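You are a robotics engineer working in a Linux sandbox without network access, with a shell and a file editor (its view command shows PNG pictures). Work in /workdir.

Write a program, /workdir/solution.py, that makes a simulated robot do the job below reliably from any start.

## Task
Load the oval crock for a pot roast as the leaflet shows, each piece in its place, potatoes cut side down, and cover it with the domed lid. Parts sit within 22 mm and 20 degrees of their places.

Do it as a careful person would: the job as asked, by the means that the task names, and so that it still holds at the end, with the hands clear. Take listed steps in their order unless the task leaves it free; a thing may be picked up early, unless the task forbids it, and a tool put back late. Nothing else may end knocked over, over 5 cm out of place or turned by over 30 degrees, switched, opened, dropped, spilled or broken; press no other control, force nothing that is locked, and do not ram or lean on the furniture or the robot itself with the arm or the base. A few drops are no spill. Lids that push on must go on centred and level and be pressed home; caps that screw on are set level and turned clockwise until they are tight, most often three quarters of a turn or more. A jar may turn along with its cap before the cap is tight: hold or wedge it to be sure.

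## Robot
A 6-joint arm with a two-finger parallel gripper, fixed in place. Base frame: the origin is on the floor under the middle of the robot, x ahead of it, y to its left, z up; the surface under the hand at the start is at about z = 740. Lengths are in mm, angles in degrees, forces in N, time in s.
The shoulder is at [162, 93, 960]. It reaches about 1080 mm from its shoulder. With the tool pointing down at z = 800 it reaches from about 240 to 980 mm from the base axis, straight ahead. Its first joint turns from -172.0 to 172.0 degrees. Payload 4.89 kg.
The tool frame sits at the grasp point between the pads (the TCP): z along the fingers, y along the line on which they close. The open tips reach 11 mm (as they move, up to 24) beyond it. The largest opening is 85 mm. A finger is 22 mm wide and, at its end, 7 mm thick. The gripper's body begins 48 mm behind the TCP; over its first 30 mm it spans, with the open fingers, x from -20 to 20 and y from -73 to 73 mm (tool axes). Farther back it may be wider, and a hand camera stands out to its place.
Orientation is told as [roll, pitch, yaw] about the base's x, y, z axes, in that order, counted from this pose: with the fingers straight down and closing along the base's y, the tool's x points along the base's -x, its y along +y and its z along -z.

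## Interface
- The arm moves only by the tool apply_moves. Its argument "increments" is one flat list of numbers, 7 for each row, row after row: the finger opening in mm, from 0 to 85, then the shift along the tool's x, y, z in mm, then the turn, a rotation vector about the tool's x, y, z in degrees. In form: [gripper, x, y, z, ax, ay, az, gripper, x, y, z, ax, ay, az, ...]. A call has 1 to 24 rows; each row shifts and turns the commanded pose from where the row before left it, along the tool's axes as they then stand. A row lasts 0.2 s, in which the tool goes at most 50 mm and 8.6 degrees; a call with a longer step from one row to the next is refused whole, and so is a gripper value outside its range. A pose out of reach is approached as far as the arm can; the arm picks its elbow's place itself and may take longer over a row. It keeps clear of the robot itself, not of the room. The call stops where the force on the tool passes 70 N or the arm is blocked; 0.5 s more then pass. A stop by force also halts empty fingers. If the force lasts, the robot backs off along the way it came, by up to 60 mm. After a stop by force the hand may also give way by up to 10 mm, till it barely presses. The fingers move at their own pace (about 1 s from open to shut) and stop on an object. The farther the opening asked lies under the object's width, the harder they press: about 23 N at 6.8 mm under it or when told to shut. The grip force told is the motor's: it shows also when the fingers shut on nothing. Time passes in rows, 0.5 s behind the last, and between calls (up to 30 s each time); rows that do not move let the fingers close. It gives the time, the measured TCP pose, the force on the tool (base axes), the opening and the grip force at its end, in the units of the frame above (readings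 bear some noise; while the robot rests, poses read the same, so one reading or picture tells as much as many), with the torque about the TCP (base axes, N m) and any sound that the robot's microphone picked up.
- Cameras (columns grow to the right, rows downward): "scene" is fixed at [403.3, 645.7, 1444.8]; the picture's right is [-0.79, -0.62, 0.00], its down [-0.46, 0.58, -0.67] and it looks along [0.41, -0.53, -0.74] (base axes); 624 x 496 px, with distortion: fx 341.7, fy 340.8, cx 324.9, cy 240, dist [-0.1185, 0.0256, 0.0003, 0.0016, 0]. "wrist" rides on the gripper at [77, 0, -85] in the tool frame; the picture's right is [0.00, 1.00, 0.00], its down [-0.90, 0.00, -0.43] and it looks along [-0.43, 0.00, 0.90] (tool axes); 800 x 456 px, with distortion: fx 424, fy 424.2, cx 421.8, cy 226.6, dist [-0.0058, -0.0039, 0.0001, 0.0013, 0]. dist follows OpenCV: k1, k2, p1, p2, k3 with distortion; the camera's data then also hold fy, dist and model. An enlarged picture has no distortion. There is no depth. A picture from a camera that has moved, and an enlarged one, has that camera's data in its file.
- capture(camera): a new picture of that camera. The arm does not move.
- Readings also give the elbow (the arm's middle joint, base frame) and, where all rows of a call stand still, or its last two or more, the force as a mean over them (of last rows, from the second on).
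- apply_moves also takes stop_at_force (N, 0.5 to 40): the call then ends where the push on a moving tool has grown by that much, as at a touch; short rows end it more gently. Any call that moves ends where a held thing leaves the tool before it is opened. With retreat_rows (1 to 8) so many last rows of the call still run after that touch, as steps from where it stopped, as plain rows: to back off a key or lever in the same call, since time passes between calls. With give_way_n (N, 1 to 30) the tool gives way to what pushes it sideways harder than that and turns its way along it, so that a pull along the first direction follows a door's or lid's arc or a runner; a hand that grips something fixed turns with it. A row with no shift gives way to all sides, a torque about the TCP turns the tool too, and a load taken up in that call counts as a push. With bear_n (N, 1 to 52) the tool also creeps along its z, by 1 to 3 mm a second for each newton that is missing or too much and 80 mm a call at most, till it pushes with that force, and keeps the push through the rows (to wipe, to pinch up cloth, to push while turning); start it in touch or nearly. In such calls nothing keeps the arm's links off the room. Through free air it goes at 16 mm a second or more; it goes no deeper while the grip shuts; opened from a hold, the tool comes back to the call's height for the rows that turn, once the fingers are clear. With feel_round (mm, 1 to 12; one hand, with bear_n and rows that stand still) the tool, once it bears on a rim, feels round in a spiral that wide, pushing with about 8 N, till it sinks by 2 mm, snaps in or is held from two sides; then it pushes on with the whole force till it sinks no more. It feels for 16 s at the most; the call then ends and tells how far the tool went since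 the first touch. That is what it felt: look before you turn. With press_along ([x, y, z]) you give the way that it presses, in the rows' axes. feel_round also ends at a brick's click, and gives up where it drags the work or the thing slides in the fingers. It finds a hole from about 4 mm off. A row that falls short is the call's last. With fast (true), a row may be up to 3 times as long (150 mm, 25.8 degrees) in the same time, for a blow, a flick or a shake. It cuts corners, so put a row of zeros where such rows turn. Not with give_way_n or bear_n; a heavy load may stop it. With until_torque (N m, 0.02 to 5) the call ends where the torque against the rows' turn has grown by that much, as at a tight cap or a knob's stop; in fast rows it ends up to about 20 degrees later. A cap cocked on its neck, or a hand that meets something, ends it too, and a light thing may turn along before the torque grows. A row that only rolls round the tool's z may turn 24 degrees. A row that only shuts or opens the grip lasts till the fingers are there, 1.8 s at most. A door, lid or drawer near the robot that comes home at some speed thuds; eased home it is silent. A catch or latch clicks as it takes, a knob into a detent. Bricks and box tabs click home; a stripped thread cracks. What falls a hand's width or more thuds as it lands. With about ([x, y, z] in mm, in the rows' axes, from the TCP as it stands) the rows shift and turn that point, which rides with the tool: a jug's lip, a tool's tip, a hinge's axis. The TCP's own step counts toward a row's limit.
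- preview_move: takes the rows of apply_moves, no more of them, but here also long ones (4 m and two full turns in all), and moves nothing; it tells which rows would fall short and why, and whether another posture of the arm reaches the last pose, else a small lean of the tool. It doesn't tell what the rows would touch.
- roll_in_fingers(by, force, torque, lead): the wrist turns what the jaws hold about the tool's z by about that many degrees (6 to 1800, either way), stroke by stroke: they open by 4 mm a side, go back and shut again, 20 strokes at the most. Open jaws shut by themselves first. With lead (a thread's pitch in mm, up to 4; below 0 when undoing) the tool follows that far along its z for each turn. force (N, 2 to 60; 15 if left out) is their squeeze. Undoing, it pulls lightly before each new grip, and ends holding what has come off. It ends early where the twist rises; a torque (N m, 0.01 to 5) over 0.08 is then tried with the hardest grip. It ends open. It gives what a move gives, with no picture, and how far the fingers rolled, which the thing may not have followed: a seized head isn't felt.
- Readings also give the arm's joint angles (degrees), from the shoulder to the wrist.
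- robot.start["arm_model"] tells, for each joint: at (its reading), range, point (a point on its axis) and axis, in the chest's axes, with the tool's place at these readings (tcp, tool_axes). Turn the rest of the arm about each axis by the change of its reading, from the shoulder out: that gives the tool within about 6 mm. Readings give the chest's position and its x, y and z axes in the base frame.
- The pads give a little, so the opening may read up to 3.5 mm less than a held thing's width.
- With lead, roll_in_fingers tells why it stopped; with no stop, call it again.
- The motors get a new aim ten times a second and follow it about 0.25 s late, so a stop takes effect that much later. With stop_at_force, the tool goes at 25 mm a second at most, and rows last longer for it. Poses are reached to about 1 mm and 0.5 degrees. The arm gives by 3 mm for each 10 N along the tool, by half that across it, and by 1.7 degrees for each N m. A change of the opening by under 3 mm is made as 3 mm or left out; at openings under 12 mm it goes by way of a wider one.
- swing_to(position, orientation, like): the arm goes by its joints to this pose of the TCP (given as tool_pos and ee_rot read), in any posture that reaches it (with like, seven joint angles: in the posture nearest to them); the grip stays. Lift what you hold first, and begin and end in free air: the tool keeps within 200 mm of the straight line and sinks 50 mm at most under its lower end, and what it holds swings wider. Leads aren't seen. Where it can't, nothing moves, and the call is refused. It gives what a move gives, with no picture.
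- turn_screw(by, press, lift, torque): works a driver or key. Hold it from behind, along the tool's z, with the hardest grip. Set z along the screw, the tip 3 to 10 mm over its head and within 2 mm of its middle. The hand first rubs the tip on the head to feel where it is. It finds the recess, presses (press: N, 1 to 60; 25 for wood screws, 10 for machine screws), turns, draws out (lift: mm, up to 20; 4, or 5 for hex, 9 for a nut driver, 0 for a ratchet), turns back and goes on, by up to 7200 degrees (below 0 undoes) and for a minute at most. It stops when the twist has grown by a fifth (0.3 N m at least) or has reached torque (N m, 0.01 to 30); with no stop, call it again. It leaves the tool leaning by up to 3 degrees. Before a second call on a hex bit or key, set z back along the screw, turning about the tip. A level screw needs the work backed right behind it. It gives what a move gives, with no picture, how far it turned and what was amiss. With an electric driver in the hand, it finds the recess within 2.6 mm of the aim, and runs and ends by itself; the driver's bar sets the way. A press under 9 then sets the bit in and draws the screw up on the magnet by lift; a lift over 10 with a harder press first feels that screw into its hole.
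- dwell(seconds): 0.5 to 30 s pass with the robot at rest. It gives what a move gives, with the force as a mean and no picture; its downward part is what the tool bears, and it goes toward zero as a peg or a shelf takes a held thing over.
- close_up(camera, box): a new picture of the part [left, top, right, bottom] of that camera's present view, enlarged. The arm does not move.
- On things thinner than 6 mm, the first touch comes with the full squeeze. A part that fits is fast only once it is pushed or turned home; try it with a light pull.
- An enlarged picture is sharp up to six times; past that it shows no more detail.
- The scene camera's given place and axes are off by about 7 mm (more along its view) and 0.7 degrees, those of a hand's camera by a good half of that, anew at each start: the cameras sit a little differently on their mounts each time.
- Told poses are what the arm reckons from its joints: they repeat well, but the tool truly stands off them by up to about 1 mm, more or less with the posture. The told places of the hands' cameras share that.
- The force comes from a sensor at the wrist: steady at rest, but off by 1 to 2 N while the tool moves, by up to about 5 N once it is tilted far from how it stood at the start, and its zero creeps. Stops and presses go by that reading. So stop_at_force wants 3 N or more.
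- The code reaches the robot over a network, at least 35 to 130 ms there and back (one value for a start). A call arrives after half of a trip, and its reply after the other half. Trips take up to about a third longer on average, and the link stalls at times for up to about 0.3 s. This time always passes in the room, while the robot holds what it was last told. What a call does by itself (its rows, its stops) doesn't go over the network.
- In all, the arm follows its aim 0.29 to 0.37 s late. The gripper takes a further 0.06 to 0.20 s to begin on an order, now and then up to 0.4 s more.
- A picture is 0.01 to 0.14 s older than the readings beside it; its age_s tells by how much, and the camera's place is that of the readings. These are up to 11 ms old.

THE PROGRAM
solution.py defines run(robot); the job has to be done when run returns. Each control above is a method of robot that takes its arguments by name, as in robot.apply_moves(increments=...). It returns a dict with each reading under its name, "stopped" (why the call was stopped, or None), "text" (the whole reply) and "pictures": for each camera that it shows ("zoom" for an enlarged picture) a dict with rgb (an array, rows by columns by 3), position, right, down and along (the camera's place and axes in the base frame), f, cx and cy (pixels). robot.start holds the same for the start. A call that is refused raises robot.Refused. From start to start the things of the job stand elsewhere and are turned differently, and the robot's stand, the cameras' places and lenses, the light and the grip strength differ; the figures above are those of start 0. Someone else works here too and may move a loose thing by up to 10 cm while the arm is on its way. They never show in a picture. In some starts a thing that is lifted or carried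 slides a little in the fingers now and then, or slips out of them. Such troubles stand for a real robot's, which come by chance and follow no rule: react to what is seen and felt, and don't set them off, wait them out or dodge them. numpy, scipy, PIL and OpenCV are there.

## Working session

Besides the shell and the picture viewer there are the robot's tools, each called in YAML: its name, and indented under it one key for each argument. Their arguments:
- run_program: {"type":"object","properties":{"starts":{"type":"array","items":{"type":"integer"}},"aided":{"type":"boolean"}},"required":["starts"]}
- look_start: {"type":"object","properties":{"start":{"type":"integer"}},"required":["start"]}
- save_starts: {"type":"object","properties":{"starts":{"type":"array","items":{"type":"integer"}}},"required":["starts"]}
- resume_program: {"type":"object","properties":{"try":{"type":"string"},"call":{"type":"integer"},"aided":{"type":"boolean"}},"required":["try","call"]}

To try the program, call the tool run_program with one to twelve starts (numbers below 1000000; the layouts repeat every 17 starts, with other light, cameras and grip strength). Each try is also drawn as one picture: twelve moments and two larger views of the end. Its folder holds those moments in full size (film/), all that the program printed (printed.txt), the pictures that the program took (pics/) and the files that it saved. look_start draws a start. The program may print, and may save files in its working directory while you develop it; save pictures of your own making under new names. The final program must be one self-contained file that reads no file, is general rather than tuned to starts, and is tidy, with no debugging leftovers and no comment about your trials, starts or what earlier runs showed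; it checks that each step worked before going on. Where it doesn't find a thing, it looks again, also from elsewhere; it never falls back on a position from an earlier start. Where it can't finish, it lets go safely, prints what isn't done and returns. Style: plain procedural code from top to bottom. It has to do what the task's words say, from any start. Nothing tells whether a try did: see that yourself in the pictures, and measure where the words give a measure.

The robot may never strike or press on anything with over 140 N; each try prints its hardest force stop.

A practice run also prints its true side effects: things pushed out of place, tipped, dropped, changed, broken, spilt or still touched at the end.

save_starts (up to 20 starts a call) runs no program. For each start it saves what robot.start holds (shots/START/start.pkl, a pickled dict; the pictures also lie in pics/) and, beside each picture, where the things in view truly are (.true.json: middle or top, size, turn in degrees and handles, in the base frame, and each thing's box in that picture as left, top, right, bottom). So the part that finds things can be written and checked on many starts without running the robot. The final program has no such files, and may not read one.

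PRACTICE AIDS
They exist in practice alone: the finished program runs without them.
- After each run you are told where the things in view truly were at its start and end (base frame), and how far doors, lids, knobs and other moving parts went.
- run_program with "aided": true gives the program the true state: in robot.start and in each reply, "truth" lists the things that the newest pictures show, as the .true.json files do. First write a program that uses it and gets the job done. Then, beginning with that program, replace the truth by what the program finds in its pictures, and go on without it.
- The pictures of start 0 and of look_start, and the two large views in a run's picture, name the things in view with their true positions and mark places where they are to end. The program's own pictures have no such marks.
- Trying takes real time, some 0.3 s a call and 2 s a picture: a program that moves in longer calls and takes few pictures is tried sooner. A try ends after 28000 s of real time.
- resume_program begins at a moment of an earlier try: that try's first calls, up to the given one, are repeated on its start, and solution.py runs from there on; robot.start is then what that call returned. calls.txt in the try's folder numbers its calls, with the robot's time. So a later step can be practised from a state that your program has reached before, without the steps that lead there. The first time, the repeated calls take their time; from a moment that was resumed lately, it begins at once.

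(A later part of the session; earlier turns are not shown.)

View /workdir/runs/002_start1/pics/000_scene.png

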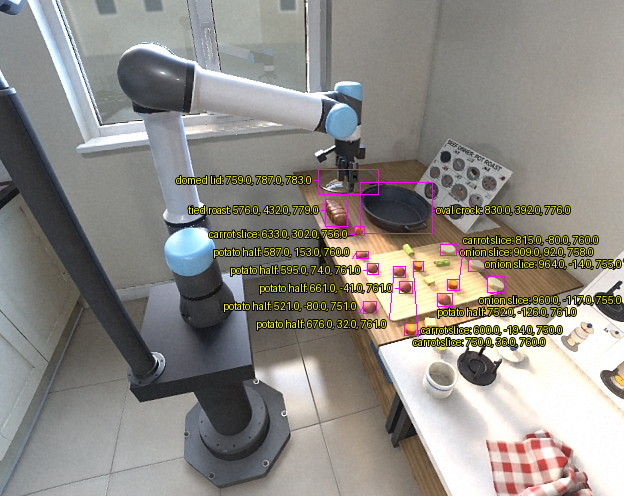

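View /workdir/runs/002_start1/pics/000_wrist.png

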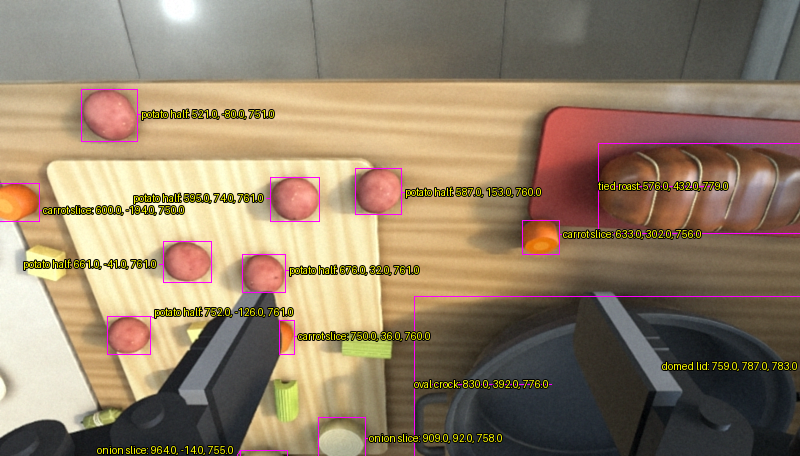

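```bash
cd /workdir; mkdir -p tmp; cat > tmp/mont.py <<'E'
import cv2,numpy as np,sys
def mont(fs,out,cols,sc=1.0):
    ims=[cv2.imread(f) if isinstance(f,str) else f for f in fs]
    ims=[cv2.resize(i,None,fx=sc,fy=sc,interpolation=cv2.INTER_AREA) for i in ims]
    h=max(i.shape[0] for i in ims);w=max(i.shape[1] for i in ims)
    R=(len(ims)+cols-1)//cols
    M=np.zeros((R*h,cols*w,3),np.uint8)
    for k,i in enumerate(ims):
        M[k//cols*h:k//cols*h+i.shape[0],k%cols*w:k%cols*w+i.shape[1]]=i
        cv2.putText(M,(fs[k][-28:] if isinstance(fs[k],str) else str(k)),(k%cols*w+3,k//cols*h+14),0,0.45,(0,255,255),1)
    cv2.imwrite(out,M)
if __name__=='__main__':
    mont(sys.argv[4:],sys.argv[1],int(sys.argv[2]),float(sys.argv[3]))
E
python3 tmp/mont.py tmp/s1.png 3 1 shots/{0..8}/pics/000_scene.png; python3 tmp/mont.py tmp/s2.png 3 1 shots/{9..16}/pics/000_scene.png
python3 - <<'E'
import json,pickle
for s in range(17):
    st=pickle.load(open(f'/workdir/shots/{s}/start.pkl','rb'))
    print('==',s,st['tool_pos'],st['ee_rot'],st['chest position'],st['pictures']['scene']['position'],st['pictures']['scene']['f'],st['pictures']['scene']['rgb'].shape,st['pictures']['wrist']['f'],st['pictures']['wrist']['rgb'].shape, st['pictures']['wrist']['position']-st['tool_pos'],st['pictures']['wrist']['along'])
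    for t in json.load(open(f'/workdir/shots/{s}/pics/000_scene.true.json'))['things']:
        print('  ',t['name'],t['centre'],t['size'],t['yaw'],t['tilt'],t['foot_top_z'])
E
```

```text
== 0 [546.4, -336.8, 1090.3] [0.0, 0.0, 0.0] [0.1, -0.1, 960.1] [ 403.3  645.7 1444.8] 341.7 (496, 624, 3) 424.0 (456, 800, 3) [-77.5   0.   84.5] [ 4.313e-01 -3.000e-04 -9.023e-01]
   oval crock [777.0, 312.0, 776.0] [426.0, 298.0, 72.0] -93.0 0 [740.0, 812.0]
   tied roast [534.0, 322.0, 779.0] [180.0, 67.0, 58.0] -85.0 0 [750.0, 808.0]
   domed lid [711.0, 714.0, 783.0] [277.0, 332.0, 87.0] -84.0 0 [740.0, 827.0]
   onion slice [859.0, -8.0, 758.0] [55.0, 55.0, 16.0] -100.0 0 [750.0, 766.0]
   onion slice [695.0, 18.0, 758.0] [55.0, 55.0, 16.0] -95.0 0 [750.0, 766.0]
   onion slice [1015.0, -30.0, 748.0] [55.0, 55.0, 16.0] -99.0 0 [740.0, 756.0]
   potato half [629.0, -278.0, 751.0] [41.0, 41.0, 23.0] -153.0 0 [740.0, 763.0]
   potato half [509.0, 130.0, 751.0] [41.0, 41.0, 23.0] 77.0 0 [740.0, 763.0]
   potato half [769.0, -80.0, 761.0] [41.0, 41.0, 23.0] 97.0 0 [750.0, 773.0]
   potato half [535.0, -252.0, 761.0] [41.0, 41.0, 23.0] -146.0 0 [750.0, 773.0]
   potato half [692.0, -207.0, 761.0] [41.0, 41.0, 23.0] 17.0 0 [750.0, 773.0]
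   potato half [626.0, -68.0, 761.0] [41.0, 41.0, 23.0] -89.0 0 [750.0, 773.0]
   carrot slice [468.0, -107.0, 750.0] [31.0, 31.0, 20.0] 24.0 0 [740.0, 760.0]
   carrot slice [488.0, -188.0, 750.0] [31.0, 31.0, 20.0] -67.0 0 [740.0, 760.0]
   carrot slice [866.0, -213.0, 760.0] [31.0, 31.0, 20.0] 173.0 0 [750.0, 770.0]
   carrot slice [700.0, -64.0, 760.0] [31.0, 31.0, 20.0] -91.0 0 [750.0, 770.0]
== 1 [526.9, 191.6, 1027.8] [0.0, 0.0, 0.0] [-0.1, 0.1, 960.0] [ 221.9 -643.6 1446.1] 308.8 (496, 624, 3) 424.0 (456, 800, 3) [-77.    1.   84.7] [ 0.4298 -0.0011 -0.9029]
   oval crock [830.0, 392.0, 776.0] [426.0, 298.0, 72.0] -90.0 0 [740.0, 812.0]
   tied roast [576.0, 432.0, 779.0] [180.0, 67.0, 58.0] -90.0 0 [750.0, 808.0]
   domed lid [759.0, 787.0, 783.0] [277.0, 332.0, 87.0] -84.0 0 [740.0, 827.0]
   onion slice [909.0, 92.0, 758.0] [55.0, 55.0, 16.0] -100.0 0 [750.0, 766.0]
   onion slice [964.0, -14.0, 755.0] [55.0, 55.0, 16.0] 133.0 15 [737.0, 772.0]
   onion slice [960.0, -117.0, 755.0] [55.0, 55.0, 16.0] 19.0 16 [738.0, 773.0]
   potato half [587.0, 153.0, 760.0] [41.0, 41.0, 23.0] 36.0 28 [736.0, 783.0]
   potato half [595.0, 74.0, 761.0] [41.0, 41.0, 23.0] -175.0 0 [750.0, 773.0]
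   potato half [521.0, -80.0, 751.0] [41.0, 41.0, 23.0] 77.0 0 [740.0, 763.0]
   potato half [752.0, -126.0, 761.0] [41.0, 41.0, 23.0] 51.0 0 [750.0, 773.0]
   potato half [661.0, -41.0, 761.0] [41.0, 41.0, 23.0] 171.0 0 [750.0, 773.0]
   potato half [676.0, 32.0, 761.0] [41.0, 41.0, 23.0] -89.0 0 [750.0, 773.0]
   carrot slice [600.0, -194.0, 750.0] [31.0, 31.0, 20.0] 163.0 0 [740.0, 760.0]
   carrot slice [815.0, -80.0, 760.0] [31.0, 31.0, 20.0] 120.0 0 [750.0, 770.0]
   carrot slice [633.0, 302.0, 756.0] [31.0, 31.0, 20.0] 58.0 29 [737.0, 776.0]
   carrot slice [750.0, 36.0, 760.0] [31.0, 31.0, 20.0] -91.0 0 [750.0, 770.0]
== 2 [479.2, 222.4, 1095.6] [0.0, -0.1, 0.0] [0.1, 0.1, 960.1] [ 399.8  644.2 1285. ] 291.5 (496, 624, 3) 424.0 (456, 800, 3) [-77.4  -0.2  84.6] [ 4.304e-01 -7.000e-04 -9.026e-01]
   oval crock [837.0, 284.0, 776.0] [426.0, 298.0, 72.0] -89.0 0 [740.0, 812.0]
   tied roast [584.0, 313.0, 779.0] [180.0, 67.0, 58.0] -87.0 0 [750.0, 808.0]
   domed lid [759.0, 722.0, 783.0] [277.0, 332.0, 87.0] -93.0 0 [740.0, 827.0]
   onion slice [909.0, -8.0, 758.0] [55.0, 55.0, 16.0] -100.0 0 [750.0, 766.0]
   onion slice [954.0, -195.0, 757.0] [55.0, 55.0, 16.0] 95.0 20 [739.0, 775.0]
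   onion slice [786.0, 5.0, 758.0] [55.0, 55.0, 16.0] -162.0 0 [750.0, 766.0]
   potato half [517.0, 178.0, 758.0] [41.0, 41.0, 23.0] -154.0 22 [737.0, 779.0]
   potato half [593.0, -252.0, 761.0] [41.0, 41.0, 23.0] -120.0 0 [750.0, 773.0]
   potato half [576.0, 87.0, 751.0] [41.0, 41.0, 23.0] -22.0 0 [740.0, 763.0]
   potato half [617.0, -123.0, 761.0] [41.0, 41.0, 23.0] 175.0 0 [750.0, 773.0]
   potato half [526.0, -86.0, 751.0] [41.0, 41.0, 23.0] 162.0 0 [740.0, 763.0]
   potato half [676.0, -68.0, 761.0] [41.0, 41.0, 23.0] -89.0 0 [750.0, 773.0]
   carrot slice [603.0, -3.0, 760.0] [31.0, 31.0, 20.0] -128.0 0 [750.0, 770.0]
   carrot slice [814.0, -284.0, 750.0] [31.0, 31.0, 20.0] 110.0 0 [740.0, 760.0]
   carrot slice [1068.0, -9.0, 750.0] [31.0, 31.0, 20.0] -6.0 0 [740.0, 760.0]
   carrot slice [750.0, -64.0, 760.0] [31.0, 31.0, 20.0] -91.0 0 [750.0, 770.0]
== 3 [487.2, -177.7, 1005.9] [-0.1, 0.0, 0.0] [-0.0, -0.2, 960.0] [ 224.   645.5 1445.3] 365.8 (496, 624, 3) 424.0 (456, 800, 3) [-76.9  -0.9  84.5] [ 4.314e-01  2.000e-04 -9.022e-01]
   oval crock [847.0, 363.0, 776.0] [426.0, 298.0, 72.0] -91.0 0 [740.0, 812.0]
   tied roast [594.0, 360.0, 779.0] [180.0, 67.0, 58.0] -89.0 0 [750.0, 808.0]
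   domed lid [726.0, 761.0, 783.0] [277.0, 332.0, 87.0] -94.0 0 [740.0, 827.0]
   onion slice [909.0, 42.0, 758.0] [55.0, 55.0, 16.0] -100.0 0 [750.0, 766.0]
   onion slice [929.0, -50.0, 758.0] [55.0, 55.0, 16.0] -173.0 0 [750.0, 766.0]
   onion slice [849.0, -74.0, 758.0] [55.0, 55.0, 16.0] 156.0 0 [750.0, 766.0]
   potato half [530.0, 143.0, 751.0] [41.0, 41.0, 23.0] 107.0 0 [740.0, 763.0]
   potato half [665.0, -144.0, 761.0] [41.0, 41.0, 23.0] 5.0 0 [750.0, 773.0]
   potato half [656.0, 164.0, 751.0] [41.0, 41.0, 23.0] -85.0 0 [740.0, 763.0]
   potato half [551.0, -98.0, 758.0] [41.0, 41.0, 23.0] 47.0 24 [736.0, 781.0]
   potato half [808.0, 86.0, 761.0] [41.0, 41.0, 23.0] -71.0 0 [750.0, 773.0]
   potato half [676.0, -18.0, 761.0] [41.0, 41.0, 23.0] -89.0 0 [750.0, 773.0]
   carrot slice [520.0, 40.0, 750.0] [31.0, 31.0, 20.0] -150.0 0 [740.0, 760.0]
   carrot slice [1013.0, 55.0, 750.0] [31.0, 31.0, 20.0] 48.0 0 [740.0, 760.0]
   carrot slice [648.0, -238.0, 750.0] [31.0, 31.0, 20.0] 94.0 0 [740.0, 760.0]
   carrot slice [750.0, -14.0, 760.0] [31.0, 31.0, 20.0] -91.0 0 [750.0, 770.0]
== 4 [389.6, 364.5, 1075.5] [0.0, 0.0, 0.0] [0.1, -0.2, 960.0] [  56.  -495.8 1287.3] 342.0 (496, 624, 3) 424.0 (456, 800, 3) [-76.8  -0.5  84.6] [ 4.293e-01 -6.000e-04 -9.031e-01]
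   oval crock [742.0, 359.0, 776.0] [426.0, 298.0, 72.0] -91.0 0 [740.0, 812.0]
   tied roast [488.0, 333.0, 779.0] [180.0, 67.0, 58.0] -96.0 0 [750.0, 808.0]
   domed lid [640.0, 736.0, 783.0] [277.0, 332.0, 87.0] -88.0 0 [740.0, 827.0]
   onion slice [809.0, 42.0, 758.0] [55.0, 55.0, 16.0] -100.0 0 [750.0, 766.0]
   onion slice [753.0, -252.0, 748.0] [55.0, 55.0, 16.0] 51.0 0 [740.0, 756.0]
   onion slice [981.0, -218.0, 748.0] [55.0, 55.0, 16.0] -55.0 0 [740.0, 756.0]
   potato half [481.0, 10.0, 761.0] [41.0, 41.0, 23.0] 95.0 0 [750.0, 773.0]
   potato half [582.0, 66.0, 761.0] [41.0, 41.0, 23.0] -85.0 0 [750.0, 773.0]
   potato half [650.0, -259.0, 751.0] [41.0, 41.0, 23.0] -59.0 0 [740.0, 763.0]
   potato half [715.0, -99.0, 761.0] [41.0, 41.0, 23.0] -160.0 0 [750.0, 773.0]
   potato half [488.0, 195.0, 761.0] [41.0, 41.0, 23.0] 124.0 0 [750.0, 773.0]
   potato half [576.0, -18.0, 761.0] [41.0, 41.0, 23.0] -89.0 0 [750.0, 773.0]
   carrot slice [987.0, 51.0, 750.0] [31.0, 31.0, 20.0] -32.0 0 [740.0, 760.0]
   carrot slice [475.0, -196.0, 760.0] [31.0, 31.0, 20.0] 105.0 0 [750.0, 770.0]
   carrot slice [583.0, -234.0, 750.0] [31.0, 31.0, 20.0] -175.0 0 [740.0, 760.0]
   carrot slice [650.0, -14.0, 760.0] [31.0, 31.0, 20.0] -91.0 0 [750.0, 770.0]
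== 5 [453.8, -249.3, 1077.0] [0.0, 0.0, -0.1] [0.1, 0.0, 959.9] [ 222.5 -646.2 1284.1] 255.5 (496, 624, 3) 424.0 (456, 800, 3) [-76.7   0.9  84.6] [ 4.299e-01 -2.000e-04 -9.029e-01]
   oval crock [524.0, -63.0, 776.0] [426.0, 298.0, 72.0] -91.0 0 [740.0, 812.0]
   tied roast [298.0, -23.0, 779.0] [180.0, 67.0, 58.0] -85.0 0 [750.0, 808.0]
   domed lid [461.0, 336.0, 783.0] [277.0, 332.0, 87.0] -92.0 0 [740.0, 827.0]
   onion slice [609.0, -358.0, 758.0] [55.0, 55.0, 16.0] -100.0 0 [750.0, 766.0]
   onion slice [763.0, -457.0, 748.0] [55.0, 55.0, 16.0] 11.0 0 [740.0, 756.0]
   onion slice [595.0, -486.0, 758.0] [55.0, 55.0, 16.0] 160.0 0 [750.0, 766.0]
   potato half [228.0, -604.0, 751.0] [41.0, 41.0, 23.0] 106.0 0 [740.0, 763.0]
   potato half [314.0, -212.0, 751.0] [41.0, 41.0, 23.0] -173.0 0 [740.0, 763.0]
   potato half [381.0, -492.0, 761.0] [41.0, 41.0, 23.0] 138.0 0 [750.0, 773.0]
   potato half [292.0, -494.0, 761.0] [41.0, 41.0, 23.0] 153.0 0 [750.0, 773.0]
   potato half [233.0, -222.0, 751.0] [41.0, 41.0, 23.0] 147.0 0 [740.0, 763.0]
   potato half [376.0, -418.0, 761.0] [41.0, 41.0, 23.0] -89.0 0 [750.0, 773.0]
   carrot slice [219.0, -454.0, 750.0] [31.0, 31.0, 20.0] 7.0 0 [740.0, 760.0]
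   carrot slice [693.0, -550.0, 750.0] [31.0, 31.0, 20.0] 27.0 0 [740.0, 760.0]
   carrot slice [231.0, -397.0, 750.0] [31.0, 31.0, 20.0] 14.0 0 [740.0, 760.0]
   carrot slice [450.0, -414.0, 760.0] [31.0, 31.0, 20.0] -91.0 0 [750.0, 770.0]
== 6 [557.9, 55.3, 1074.1] [0.0, 0.0, 0.0] [0.1, -0.0, 959.9] [  54.4  496.  1445.3] 321.3 (496, 624, 3) 424.0 (456, 800, 3) [-77.7   0.3  85. ] [ 4.310e-01  4.000e-04 -9.024e-01]
   oval crock [737.0, 354.0, 776.0] [426.0, 298.0, 72.0] -89.0 0 [740.0, 812.0]
   tied roast [481.0, 347.0, 779.0] [180.0, 67.0, 58.0] -86.0 0 [750.0, 808.0]
   domed lid [650.0, 761.0, 783.0] [277.0, 332.0, 87.0] -93.0 0 [740.0, 827.0]
   onion slice [809.0, 42.0, 758.0] [55.0, 55.0, 16.0] -100.0 0 [750.0, 766.0]
   onion slice [858.0, -57.0, 756.0] [55.0, 55.0, 16.0] -132.0 17 [737.0, 775.0]
   onion slice [724.0, -201.0, 758.0] [55.0, 55.0, 16.0] 37.0 0 [750.0, 766.0]
   potato half [430.0, 189.0, 757.0] [41.0, 41.0, 23.0] 162.0 17 [738.0, 775.0]
   potato half [419.0, 85.0, 751.0] [41.0, 41.0, 23.0] 9.0 0 [740.0, 763.0]
   potato half [525.0, -136.0, 761.0] [41.0, 41.0, 23.0] -153.0 0 [750.0, 773.0]
   potato half [513.0, -12.0, 761.0] [41.0, 41.0, 23.0] -55.0 0 [750.0, 773.0]
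   potato half [425.0, -37.0, 751.0] [41.0, 41.0, 23.0] 135.0 0 [740.0, 763.0]
   potato half [576.0, -18.0, 761.0] [41.0, 41.0, 23.0] -89.0 0 [750.0, 773.0]
   carrot slice [476.0, -248.0, 750.0] [31.0, 31.0, 20.0] 138.0 0 [740.0, 760.0]
   carrot slice [562.0, -225.0, 750.0] [31.0, 31.0, 20.0] 107.0 0 [740.0, 760.0]
   carrot slice [996.0, -129.0, 750.0] [31.0, 31.0, 20.0] 82.0 0 [740.0, 760.0]
   carrot slice [650.0, -14.0, 760.0] [31.0, 31.0, 20.0] -91.0 0 [750.0, 770.0]
== 7 [448.5, -333.9, 1087.5] [0.0, 0.0, 0.0] [-0.0, 0.0, 960.0] [  55.2  495.9 1286.1] 341.6 (496, 624, 3) 424.0 (456, 800, 3) [-76.9  -0.7  84.8] [ 4.297e-01 -9.000e-04 -9.030e-01]
   oval crock [888.0, 305.0, 776.0] [426.0, 298.0, 72.0] -87.0 0 [740.0, 812.0]
   tied roast [619.0, 272.0, 779.0] [180.0, 67.0, 58.0] -86.0 0 [750.0, 808.0]
   domed lid [813.0, 706.0, 783.0] [277.0, 332.0, 87.0] -89.0 0 [740.0, 827.0]
   onion slice [959.0, -8.0, 758.0] [55.0, 55.0, 16.0] -100.0 0 [750.0, 766.0]
   onion slice [947.0, -119.0, 758.0] [55.0, 55.0, 16.0] -166.0 0 [750.0, 766.0]
   onion slice [1084.0, -215.0, 748.0] [55.0, 55.0, 16.0] -41.0 0 [740.0, 756.0]
   potato half [574.0, 79.0, 751.0] [41.0, 41.0, 23.0] -42.0 0 [740.0, 763.0]
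   potato half [571.0, -208.0, 751.0] [41.0, 41.0, 23.0] 89.0 0 [740.0, 763.0]
   potato half [598.0, -55.0, 758.0] [41.0, 41.0, 23.0] 122.0 21 [737.0, 779.0]
   potato half [574.0, -274.0, 751.0] [41.0, 41.0, 23.0] 94.0 0 [740.0, 763.0]
   potato half [691.0, -2.0, 761.0] [41.0, 41.0, 23.0] -21.0 0 [750.0, 773.0]
   potato half [726.0, -68.0, 761.0] [41.0, 41.0, 23.0] -89.0 0 [750.0, 773.0]
   carrot slice [980.0, -210.0, 760.0] [31.0, 31.0, 20.0] -63.0 0 [750.0, 770.0]
   carrot slice [881.0, -285.0, 750.0] [31.0, 31.0, 20.0] 119.0 0 [740.0, 760.0]
   carrot slice [664.0, 89.0, 750.0] [31.0, 31.0, 20.0] 134.0 0 [740.0, 760.0]
   carrot slice [800.0, -64.0, 760.0] [31.0, 31.0, 20.0] -91.0 0 [750.0, 770.0]
== 8 [521.1, -75.6, 1028.6] [0.0, 0.0, 0.0] [0.0, 0.0, 960.0] [ 221.4 -646.2 1443.7] 290.4 (496, 624, 3) 424.0 (456, 800, 3) [-77.7  -0.3  84.6] [ 4.296e-01 -2.000e-04 -9.030e-01]
   oval crock [591.0, 5.0, 776.0] [426.0, 298.0, 72.0] -89.0 0 [740.0, 812.0]
   tied roast [335.0, -8.0, 779.0] [180.0, 67.0, 58.0] -87.0 0 [750.0, 808.0]
   domed lid [511.0, 391.0, 783.0] [277.0, 332.0, 87.0] -91.0 0 [740.0, 827.0]
   onion slice [659.0, -308.0, 758.0] [55.0, 55.0, 16.0] -100.0 0 [750.0, 766.0]
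   onion slice [859.0, -384.0, 748.0] [55.0, 55.0, 16.0] 100.0 0 [740.0, 756.0]
   onion slice [666.0, -545.0, 758.0] [55.0, 55.0, 16.0] 94.0 0 [750.0, 766.0]
   potato half [493.0, -303.0, 761.0] [41.0, 41.0, 23.0] -89.0 0 [750.0, 773.0]
   potato half [298.0, -432.0, 758.0] [41.0, 41.0, 23.0] -41.0 20 [737.0, 778.0]
   potato half [390.0, -212.0, 751.0] [41.0, 41.0, 23.0] -10.0 0 [740.0, 763.0]
   potato half [584.0, -304.0, 761.0] [41.0, 41.0, 23.0] 155.0 0 [750.0, 773.0]
   potato half [292.0, -181.0, 751.0] [41.0, 41.0, 23.0] -68.0 0 [740.0, 763.0]
   potato half [426.0, -368.0, 761.0] [41.0, 41.0, 23.0] -89.0 0 [750.0, 773.0]
   carrot slice [282.0, -360.0, 750.0] [31.0, 31.0, 20.0] 83.0 0 [740.0, 760.0]
   carrot slice [314.0, -580.0, 750.0] [31.0, 31.0, 20.0] 27.0 0 [740.0, 760.0]
   carrot slice [740.0, -311.0, 750.0] [31.0, 31.0, 20.0] -153.0 0 [740.0, 760.0]
   carrot slice [500.0, -364.0, 760.0] [31.0, 31.0, 20.0] -91.0 0 [750.0, 770.0]
== 9 [592.2, 203.9, 1040.0] [0.0, 0.0, 0.0] [0.2, 0.2, 960.0] [ 399.7 -643.8 1444.7] 360.0 (496, 624, 3) 424.0 (456, 800, 3) [-77.5  -0.5  84.6] [ 4.297e-01  3.000e-04 -9.030e-01]
   oval crock [713.0, 367.0, 776.0] [426.0, 298.0, 72.0] -90.0 0 [740.0, 812.0]
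   tied roast [486.0, 356.0, 779.0] [180.0, 67.0, 58.0] -85.0 0 [750.0, 808.0]
   domed lid [636.0, 763.0, 783.0] [277.0, 332.0, 87.0] -93.0 0 [740.0, 827.0]
   onion slice [809.0, 42.0, 758.0] [55.0, 55.0, 16.0] -100.0 0 [750.0, 766.0]
   onion slice [838.0, -73.0, 758.0] [55.0, 55.0, 16.0] -175.0 0 [750.0, 766.0]
   onion slice [809.0, -195.0, 758.0] [55.0, 55.0, 16.0] -41.0 0 [750.0, 766.0]
   potato half [563.0, -172.0, 761.0] [41.0, 41.0, 23.0] 117.0 0 [750.0, 773.0]
   potato half [641.0, -200.0, 761.0] [41.0, 41.0, 23.0] -69.0 0 [750.0, 773.0]
   potato half [499.0, -90.0, 761.0] [41.0, 41.0, 23.0] -93.0 0 [750.0, 773.0]
   potato half [430.0, -179.0, 751.0] [41.0, 41.0, 23.0] 71.0 0 [740.0, 763.0]
   potato half [531.0, 50.0, 761.0] [41.0, 41.0, 23.0] -2.0 0 [750.0, 773.0]
   potato half [576.0, -18.0, 761.0] [41.0, 41.0, 23.0] -89.0 0 [750.0, 773.0]
   carrot slice [419.0, -100.0, 750.0] [31.0, 31.0, 20.0] -137.0 0 [740.0, 760.0]
   carrot slice [471.0, -252.0, 750.0] [31.0, 31.0, 20.0] 130.0 0 [740.0, 760.0]
   carrot slice [518.0, 140.0, 750.0] [31.0, 31.0, 20.0] 121.0 0 [740.0, 760.0]
   carrot slice [650.0, -14.0, 760.0] [31.0, 31.0, 20.0] -91.0 0 [750.0, 770.0]
== 10 [432.3, -124.5, 1057.6] [0.0, 0.0, 0.1] [-0.2, -0.1, 960.0] [  54.7  497.1 1444.8] 363.4 (496, 624, 3) 424.0 (456, 800, 3) [-76.2  -0.2  84.5] [ 4.315e-01 -8.000e-04 -9.021e-01]
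   oval crock [817.0, 397.0, 776.0] [426.0, 298.0, 72.0] -87.0 0 [740.0, 812.0]
   tied roast [572.0, 413.0, 779.0] [180.0, 67.0, 58.0] -86.0 0 [750.0, 808.0]
   domed lid [754.0, 783.0, 783.0] [277.0, 332.0, 87.0] -86.0 0 [740.0, 827.0]
   onion slice [909.0, 92.0, 758.0] [55.0, 55.0, 16.0] -100.0 0 [750.0, 766.0]
   onion slice [688.0, -44.0, 758.0] [55.0, 55.0, 16.0] -105.0 0 [750.0, 766.0]
   onion slice [1091.0, -13.0, 748.0] [55.0, 55.0, 16.0] 110.0 0 [740.0, 756.0]
   potato half [611.0, 71.0, 761.0] [41.0, 41.0, 23.0] 82.0 0 [750.0, 773.0]
   potato half [798.0, 95.0, 761.0] [41.0, 41.0, 23.0] -159.0 0 [750.0, 773.0]
   potato half [544.0, -156.0, 757.0] [41.0, 41.0, 23.0] -94.0 17 [738.0, 775.0]
   potato half [507.0, 2.0, 751.0] [41.0, 41.0, 23.0] 144.0 0 [740.0, 763.0]
   potato half [540.0, 197.0, 751.0] [41.0, 41.0, 23.0] 9.0 0 [740.0, 763.0]
   potato half [676.0, 32.0, 761.0] [41.0, 41.0, 23.0] -89.0 0 [750.0, 773.0]
   carrot slice [612.0, -148.0, 760.0] [31.0, 31.0, 20.0] -74.0 0 [750.0, 770.0]
   carrot slice [998.0, -107.0, 750.0] [31.0, 31.0, 20.0] -1.0 0 [740.0, 760.0]
   carrot slice [673.0, 113.0, 760.0] [31.0, 31.0, 20.0] 39.0 0 [750.0, 770.0]
   carrot slice [750.0, 36.0, 760.0] [31.0, 31.0, 20.0] -91.0 0 [750.0, 770.0]
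== 11 [514.6, 103.6, 1073.9] [0.0, 0.0, 0.0] [0.1, 0.0, 960.0] [ 224.8 -644.8 1286.6] 348.6 (496, 624, 3) 424.0 (456, 800, 3) [-77.4  -0.3  84.6] [ 4.307e-01  6.000e-04 -9.026e-01]
   oval crock [843.0, 332.0, 776.0] [426.0, 298.0, 72.0] -89.0 0 [740.0, 812.0]
   tied roast [588.0, 350.0, 779.0] [180.0, 67.0, 58.0] -84.0 0 [750.0, 808.0]
   domed lid [781.0, 719.0, 783.0] [277.0, 332.0, 87.0] -86.0 0 [740.0, 827.0]
   onion slice [909.0, 42.0, 758.0] [55.0, 55.0, 16.0] -100.0 0 [750.0, 766.0]
   onion slice [946.0, -34.0, 758.0] [55.0, 55.0, 16.0] -172.0 0 [750.0, 766.0]
   onion slice [961.0, -241.0, 748.0] [55.0, 55.0, 16.0] 85.0 0 [740.0, 756.0]
   potato half [831.0, -164.0, 761.0] [41.0, 41.0, 23.0] -107.0 0 [750.0, 773.0]
   potato half [603.0, 203.0, 759.0] [41.0, 41.0, 23.0] -137.0 26 [736.0, 782.0]
   potato half [689.0, -220.0, 757.0] [41.0, 41.0, 23.0] 21.0 17 [738.0, 775.0]
   potato half [651.0, -137.0, 761.0] [41.0, 41.0, 23.0] -166.0 0 [750.0, 773.0]
   potato half [564.0, -14.0, 761.0] [41.0, 41.0, 23.0] -9.0 0 [750.0, 773.0]
   potato half [676.0, -18.0, 761.0] [41.0, 41.0, 23.0] -89.0 0 [750.0, 773.0]
   carrot slice [806.0, -99.0, 760.0] [31.0, 31.0, 20.0] -154.0 0 [750.0, 770.0]
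   carrot slice [543.0, 77.0, 755.0] [31.0, 31.0, 20.0] -179.0 19 [740.0, 769.0]
   carrot slice [624.0, 141.0, 750.0] [31.0, 31.0, 20.0] 52.0 0 [740.0, 760.0]
   carrot slice [750.0, -14.0, 760.0] [31.0, 31.0, 20.0] -91.0 0 [750.0, 770.0]
== 12 [469.0, 266.3, 1100.8] [0.0, -0.1, 0.1] [-0.1, 0.1, 960.0] [  54.8 -496.7 1445.2] 322.9 (496, 624, 3) 424.0 (456, 800, 3) [-76.9  -0.7  84.4] [ 4.315e-01  5.000e-04 -9.021e-01]
   oval crock [776.0, 346.0, 776.0] [426.0, 298.0, 72.0] -90.0 0 [740.0, 812.0]
   tied roast [544.0, 336.0, 779.0] [180.0, 67.0, 58.0] -86.0 0 [750.0, 808.0]
   domed lid [686.0, 731.0, 783.0] [277.0, 332.0, 87.0] -93.0 0 [740.0, 827.0]
   onion slice [859.0, 42.0, 758.0] [55.0, 55.0, 16.0] -100.0 0 [750.0, 766.0]
   onion slice [1021.0, -99.0, 748.0] [55.0, 55.0, 16.0] -70.0 0 [740.0, 756.0]
   onion slice [617.0, -231.0, 748.0] [55.0, 55.0, 16.0] -176.0 0 [740.0, 756.0]
   potato half [554.0, -140.0, 761.0] [41.0, 41.0, 23.0] -96.0 0 [750.0, 773.0]
   potato half [478.0, -116.0, 751.0] [41.0, 41.0, 23.0] 159.0 0 [740.0, 763.0]
   potato half [470.0, 63.0, 751.0] [41.0, 41.0, 23.0] 111.0 0 [740.0, 763.0]
   potato half [656.0, 54.0, 761.0] [41.0, 41.0, 23.0] -135.0 0 [750.0, 773.0]
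   potato half [787.0, -115.0, 761.0] [41.0, 41.0, 23.0] -91.0 0 [750.0, 773.0]
   potato half [626.0, -18.0, 761.0] [41.0, 41.0, 23.0] -89.0 0 [750.0, 773.0]
   carrot slice [481.0, -182.0, 750.0] [31.0, 31.0, 20.0] -176.0 0 [740.0, 760.0]
   carrot slice [879.0, -237.0, 750.0] [31.0, 31.0, 20.0] -78.0 0 [740.0, 760.0]
   carrot slice [469.0, 134.0, 750.0] [31.0, 31.0, 20.0] 4.0 0 [740.0, 760.0]
   carrot slice [700.0, -14.0, 760.0] [31.0, 31.0, 20.0] -91.0 0 [750.0, 770.0]
== 13 [382.4, 347.9, 1041.2] [0.0, 0.0, 0.0] [-0.3, 0.0, 960.0] [ 221.2 -642.3 1448.2] 310.4 (496, 624, 3) 424.0 (456, 800, 3) [-76.4  -0.6  84.9] [ 4.290e-01  4.000e-04 -9.033e-01]
   oval crock [823.0, 399.0, 776.0] [426.0, 298.0, 72.0] -88.0 0 [740.0, 812.0]
   tied roast [590.0, 402.0, 779.0] [180.0, 67.0, 58.0] -85.0 0 [750.0, 808.0]
   domed lid [734.0, 813.0, 783.0] [277.0, 332.0, 87.0] -81.0 0 [740.0, 827.0]
   onion slice [909.0, 92.0, 758.0] [55.0, 55.0, 16.0] -100.0 0 [750.0, 766.0]
   onion slice [906.0, -5.0, 758.0] [55.0, 55.0, 16.0] -92.0 0 [750.0, 766.0]
   onion slice [946.0, -89.0, 758.0] [55.0, 55.0, 16.0] 39.0 0 [750.0, 766.0]
   potato half [506.0, -97.0, 751.0] [41.0, 41.0, 23.0] 59.0 0 [740.0, 763.0]
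   potato half [522.0, 155.0, 751.0] [41.0, 41.0, 23.0] -117.0 0 [740.0, 763.0]
   potato half [853.0, -166.0, 758.0] [41.0, 41.0, 23.0] 55.0 19 [737.0, 778.0]
   potato half [675.0, -60.0, 761.0] [41.0, 41.0, 23.0] -139.0 0 [750.0, 773.0]
   potato half [606.0, 69.0, 761.0] [41.0, 41.0, 23.0] 112.0 0 [750.0, 773.0]
   potato half [676.0, 32.0, 761.0] [41.0, 41.0, 23.0] -89.0 0 [750.0, 773.0]
   carrot slice [842.0, 3.0, 760.0] [31.0, 31.0, 20.0] -97.0 0 [750.0, 770.0]
   carrot slice [658.0, -193.0, 750.0] [31.0, 31.0, 20.0] 171.0 0 [740.0, 760.0]
   carrot slice [800.0, 63.0, 760.0] [31.0, 31.0, 20.0] -160.0 0 [750.0, 770.0]
   carrot slice [750.0, 36.0, 760.0] [31.0, 31.0, 20.0] -91.0 0 [750.0, 770.0]
== 14 [402.4, 288.7, 1065.1] [0.0, 0.0, 0.0] [0.1, -0.0, 960.1] [  55.6 -645.3 1287.2] 340.7 (496, 624, 3) 424.0 (456, 800, 3) [-76.7  -0.4  84.8] [ 4.299e-01 -3.000e-04 -9.029e-01]
   oval crock [819.0, 242.0, 776.0] [426.0, 298.0, 72.0] -91.0 0 [740.0, 812.0]
   tied roast [583.0, 230.0, 779.0] [180.0, 67.0, 58.0] -85.0 0 [750.0, 808.0]
   domed lid [780.0, 673.0, 783.0] [277.0, 332.0, 87.0] -94.0 0 [740.0, 827.0]
   onion slice [909.0, -58.0, 758.0] [55.0, 55.0, 16.0] -100.0 0 [750.0, 766.0]
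   onion slice [965.0, -278.0, 755.0] [55.0, 55.0, 16.0] -135.0 14 [737.0, 772.0]
   onion slice [828.0, -205.0, 758.0] [55.0, 55.0, 16.0] -173.0 0 [750.0, 766.0]
   potato half [574.0, -314.0, 758.0] [41.0, 41.0, 23.0] 142.0 21 [737.0, 779.0]
   potato half [931.0, -139.0, 761.0] [41.0, 41.0, 23.0] 59.0 0 [750.0, 773.0]
   potato half [690.0, -22.0, 761.0] [41.0, 41.0, 23.0] 155.0 0 [750.0, 773.0]
   potato half [662.0, -291.0, 761.0] [41.0, 41.0, 23.0] 24.0 0 [750.0, 773.0]
   potato half [530.0, -24.0, 751.0] [41.0, 41.0, 23.0] -68.0 0 [740.0, 763.0]
   potato half [676.0, -118.0, 761.0] [41.0, 41.0, 23.0] -89.0 0 [750.0, 773.0]
   carrot slice [735.0, -278.0, 760.0] [31.0, 31.0, 20.0] -127.0 0 [750.0, 770.0]
   carrot slice [612.0, -181.0, 760.0] [31.0, 31.0, 20.0] -30.0 0 [750.0, 770.0]
   carrot slice [627.0, 46.0, 750.0] [31.0, 31.0, 20.0] -55.0 0 [740.0, 760.0]
   carrot slice [750.0, -114.0, 760.0] [31.0, 31.0, 20.0] -91.0 0 [750.0, 770.0]
== 15 [522.4, 203.8, 1073.8] [0.0, 0.0, 0.0] [-0.2, 0.0, 959.8] [  57.4  498.1 1287.8] 312.2 (496, 624, 3) 424.0 (456, 800, 3) [-77.    0.3  84.6] [ 4.296e-01 -1.000e-04 -9.030e-01]
   oval crock [847.0, 330.0, 776.0] [426.0, 298.0, 72.0] -90.0 0 [740.0, 812.0]
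   tied roast [579.0, 374.0, 779.0] [180.0, 67.0, 58.0] -87.0 0 [750.0, 808.0]
   domed lid [766.0, 744.0, 783.0] [277.0, 332.0, 87.0] -99.0 0 [740.0, 827.0]
   onion slice [909.0, 42.0, 758.0] [55.0, 55.0, 16.0] -100.0 0 [750.0, 766.0]
   onion slice [968.0, -115.0, 754.0] [55.0, 55.0, 16.0] -46.0 13 [737.0, 771.0]
   onion slice [843.0, -207.0, 757.0] [55.0, 55.0, 16.0] 126.0 20 [736.0, 778.0]
   potato half [669.0, -130.0, 761.0] [41.0, 41.0, 23.0] -26.0 0 [750.0, 773.0]
   potato half [576.0, 18.0, 761.0] [41.0, 41.0, 23.0] -90.0 0 [750.0, 773.0]
   potato half [530.0, 97.0, 751.0] [41.0, 41.0, 23.0] 44.0 0 [740.0, 763.0]
   potato half [625.0, 168.0, 751.0] [41.0, 41.0, 23.0] -45.0 0 [740.0, 763.0]
   potato half [762.0, -184.0, 761.0] [41.0, 41.0, 23.0] 58.0 0 [750.0, 773.0]
   potato half [676.0, -18.0, 761.0] [41.0, 41.0, 23.0] -89.0 0 [750.0, 773.0]
   carrot slice [834.0, 39.0, 760.0] [31.0, 31.0, 20.0] 140.0 0 [750.0, 770.0]
   carrot slice [684.0, -213.0, 756.0] [31.0, 31.0, 20.0] 105.0 28 [738.0, 774.0]
   carrot slice [548.0, 184.0, 750.0] [31.0, 31.0, 20.0] 143.0 0 [740.0, 760.0]
   carrot slice [750.0, -14.0, 760.0] [31.0, 31.0, 20.0] -91.0 0 [750.0, 770.0]
== 16 [460.5, -232.7, 1091.1] [-0.2, 0.1, 0.0] [-0.1, 0.0, 959.9] [ 224.3  493.5 1288.5] 388.1 (496, 624, 3) 424.0 (456, 800, 3) [-76.4   0.1  84.8] [ 0.4282 -0.0032 -0.9037]
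   oval crock [904.0, -128.0, 776.0] [426.0, 298.0, 72.0] -135.0 0 [740.0, 812.0]
   tied roast [745.0, 53.0, 779.0] [180.0, 67.0, 58.0] -141.0 0 [750.0, 808.0]
   domed lid [1116.0, 194.0, 783.0] [277.0, 332.0, 87.0] -139.0 0 [740.0, 827.0]
   onion slice [743.0, -401.0, 758.0] [55.0, 55.0, 16.0] -145.0 0 [750.0, 766.0]
   onion slice [693.0, -502.0, 758.0] [55.0, 55.0, 16.0] 102.0 0 [750.0, 766.0]
   onion slice [814.0, -514.0, 748.0] [55.0, 55.0, 16.0] 18.0 0 [740.0, 756.0]
   potato half [643.0, -64.0, 758.0] [41.0, 41.0, 23.0] 69.0 21 [737.0, 778.0]
   potato half [410.0, -270.0, 761.0] [41.0, 41.0, 23.0] 143.0 0 [750.0, 773.0]
   potato half [496.0, -101.0, 751.0] [41.0, 41.0, 23.0] 167.0 0 [740.0, 763.0]
   potato half [415.0, -466.0, 751.0] [41.0, 41.0, 23.0] -142.0 0 [740.0, 763.0]
   potato half [457.0, -315.0, 761.0] [41.0, 41.0, 23.0] -119.0 0 [750.0, 773.0]
   potato half [536.0, -279.0, 761.0] [41.0, 41.0, 23.0] -134.0 0 [750.0, 773.0]
   carrot slice [545.0, -61.0, 750.0] [31.0, 31.0, 20.0] 133.0 0 [740.0, 760.0]
   carrot slice [285.0, -319.0, 750.0] [31.0, 31.0, 20.0] -47.0 0 [740.0, 760.0]
   carrot slice [604.0, -150.0, 750.0] [31.0, 31.0, 20.0] 54.0 0 [740.0, 760.0]
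   carrot slice [591.0, -328.0, 760.0] [31.0, 31.0, 20.0] -136.0 0 [750.0, 770.0]
```

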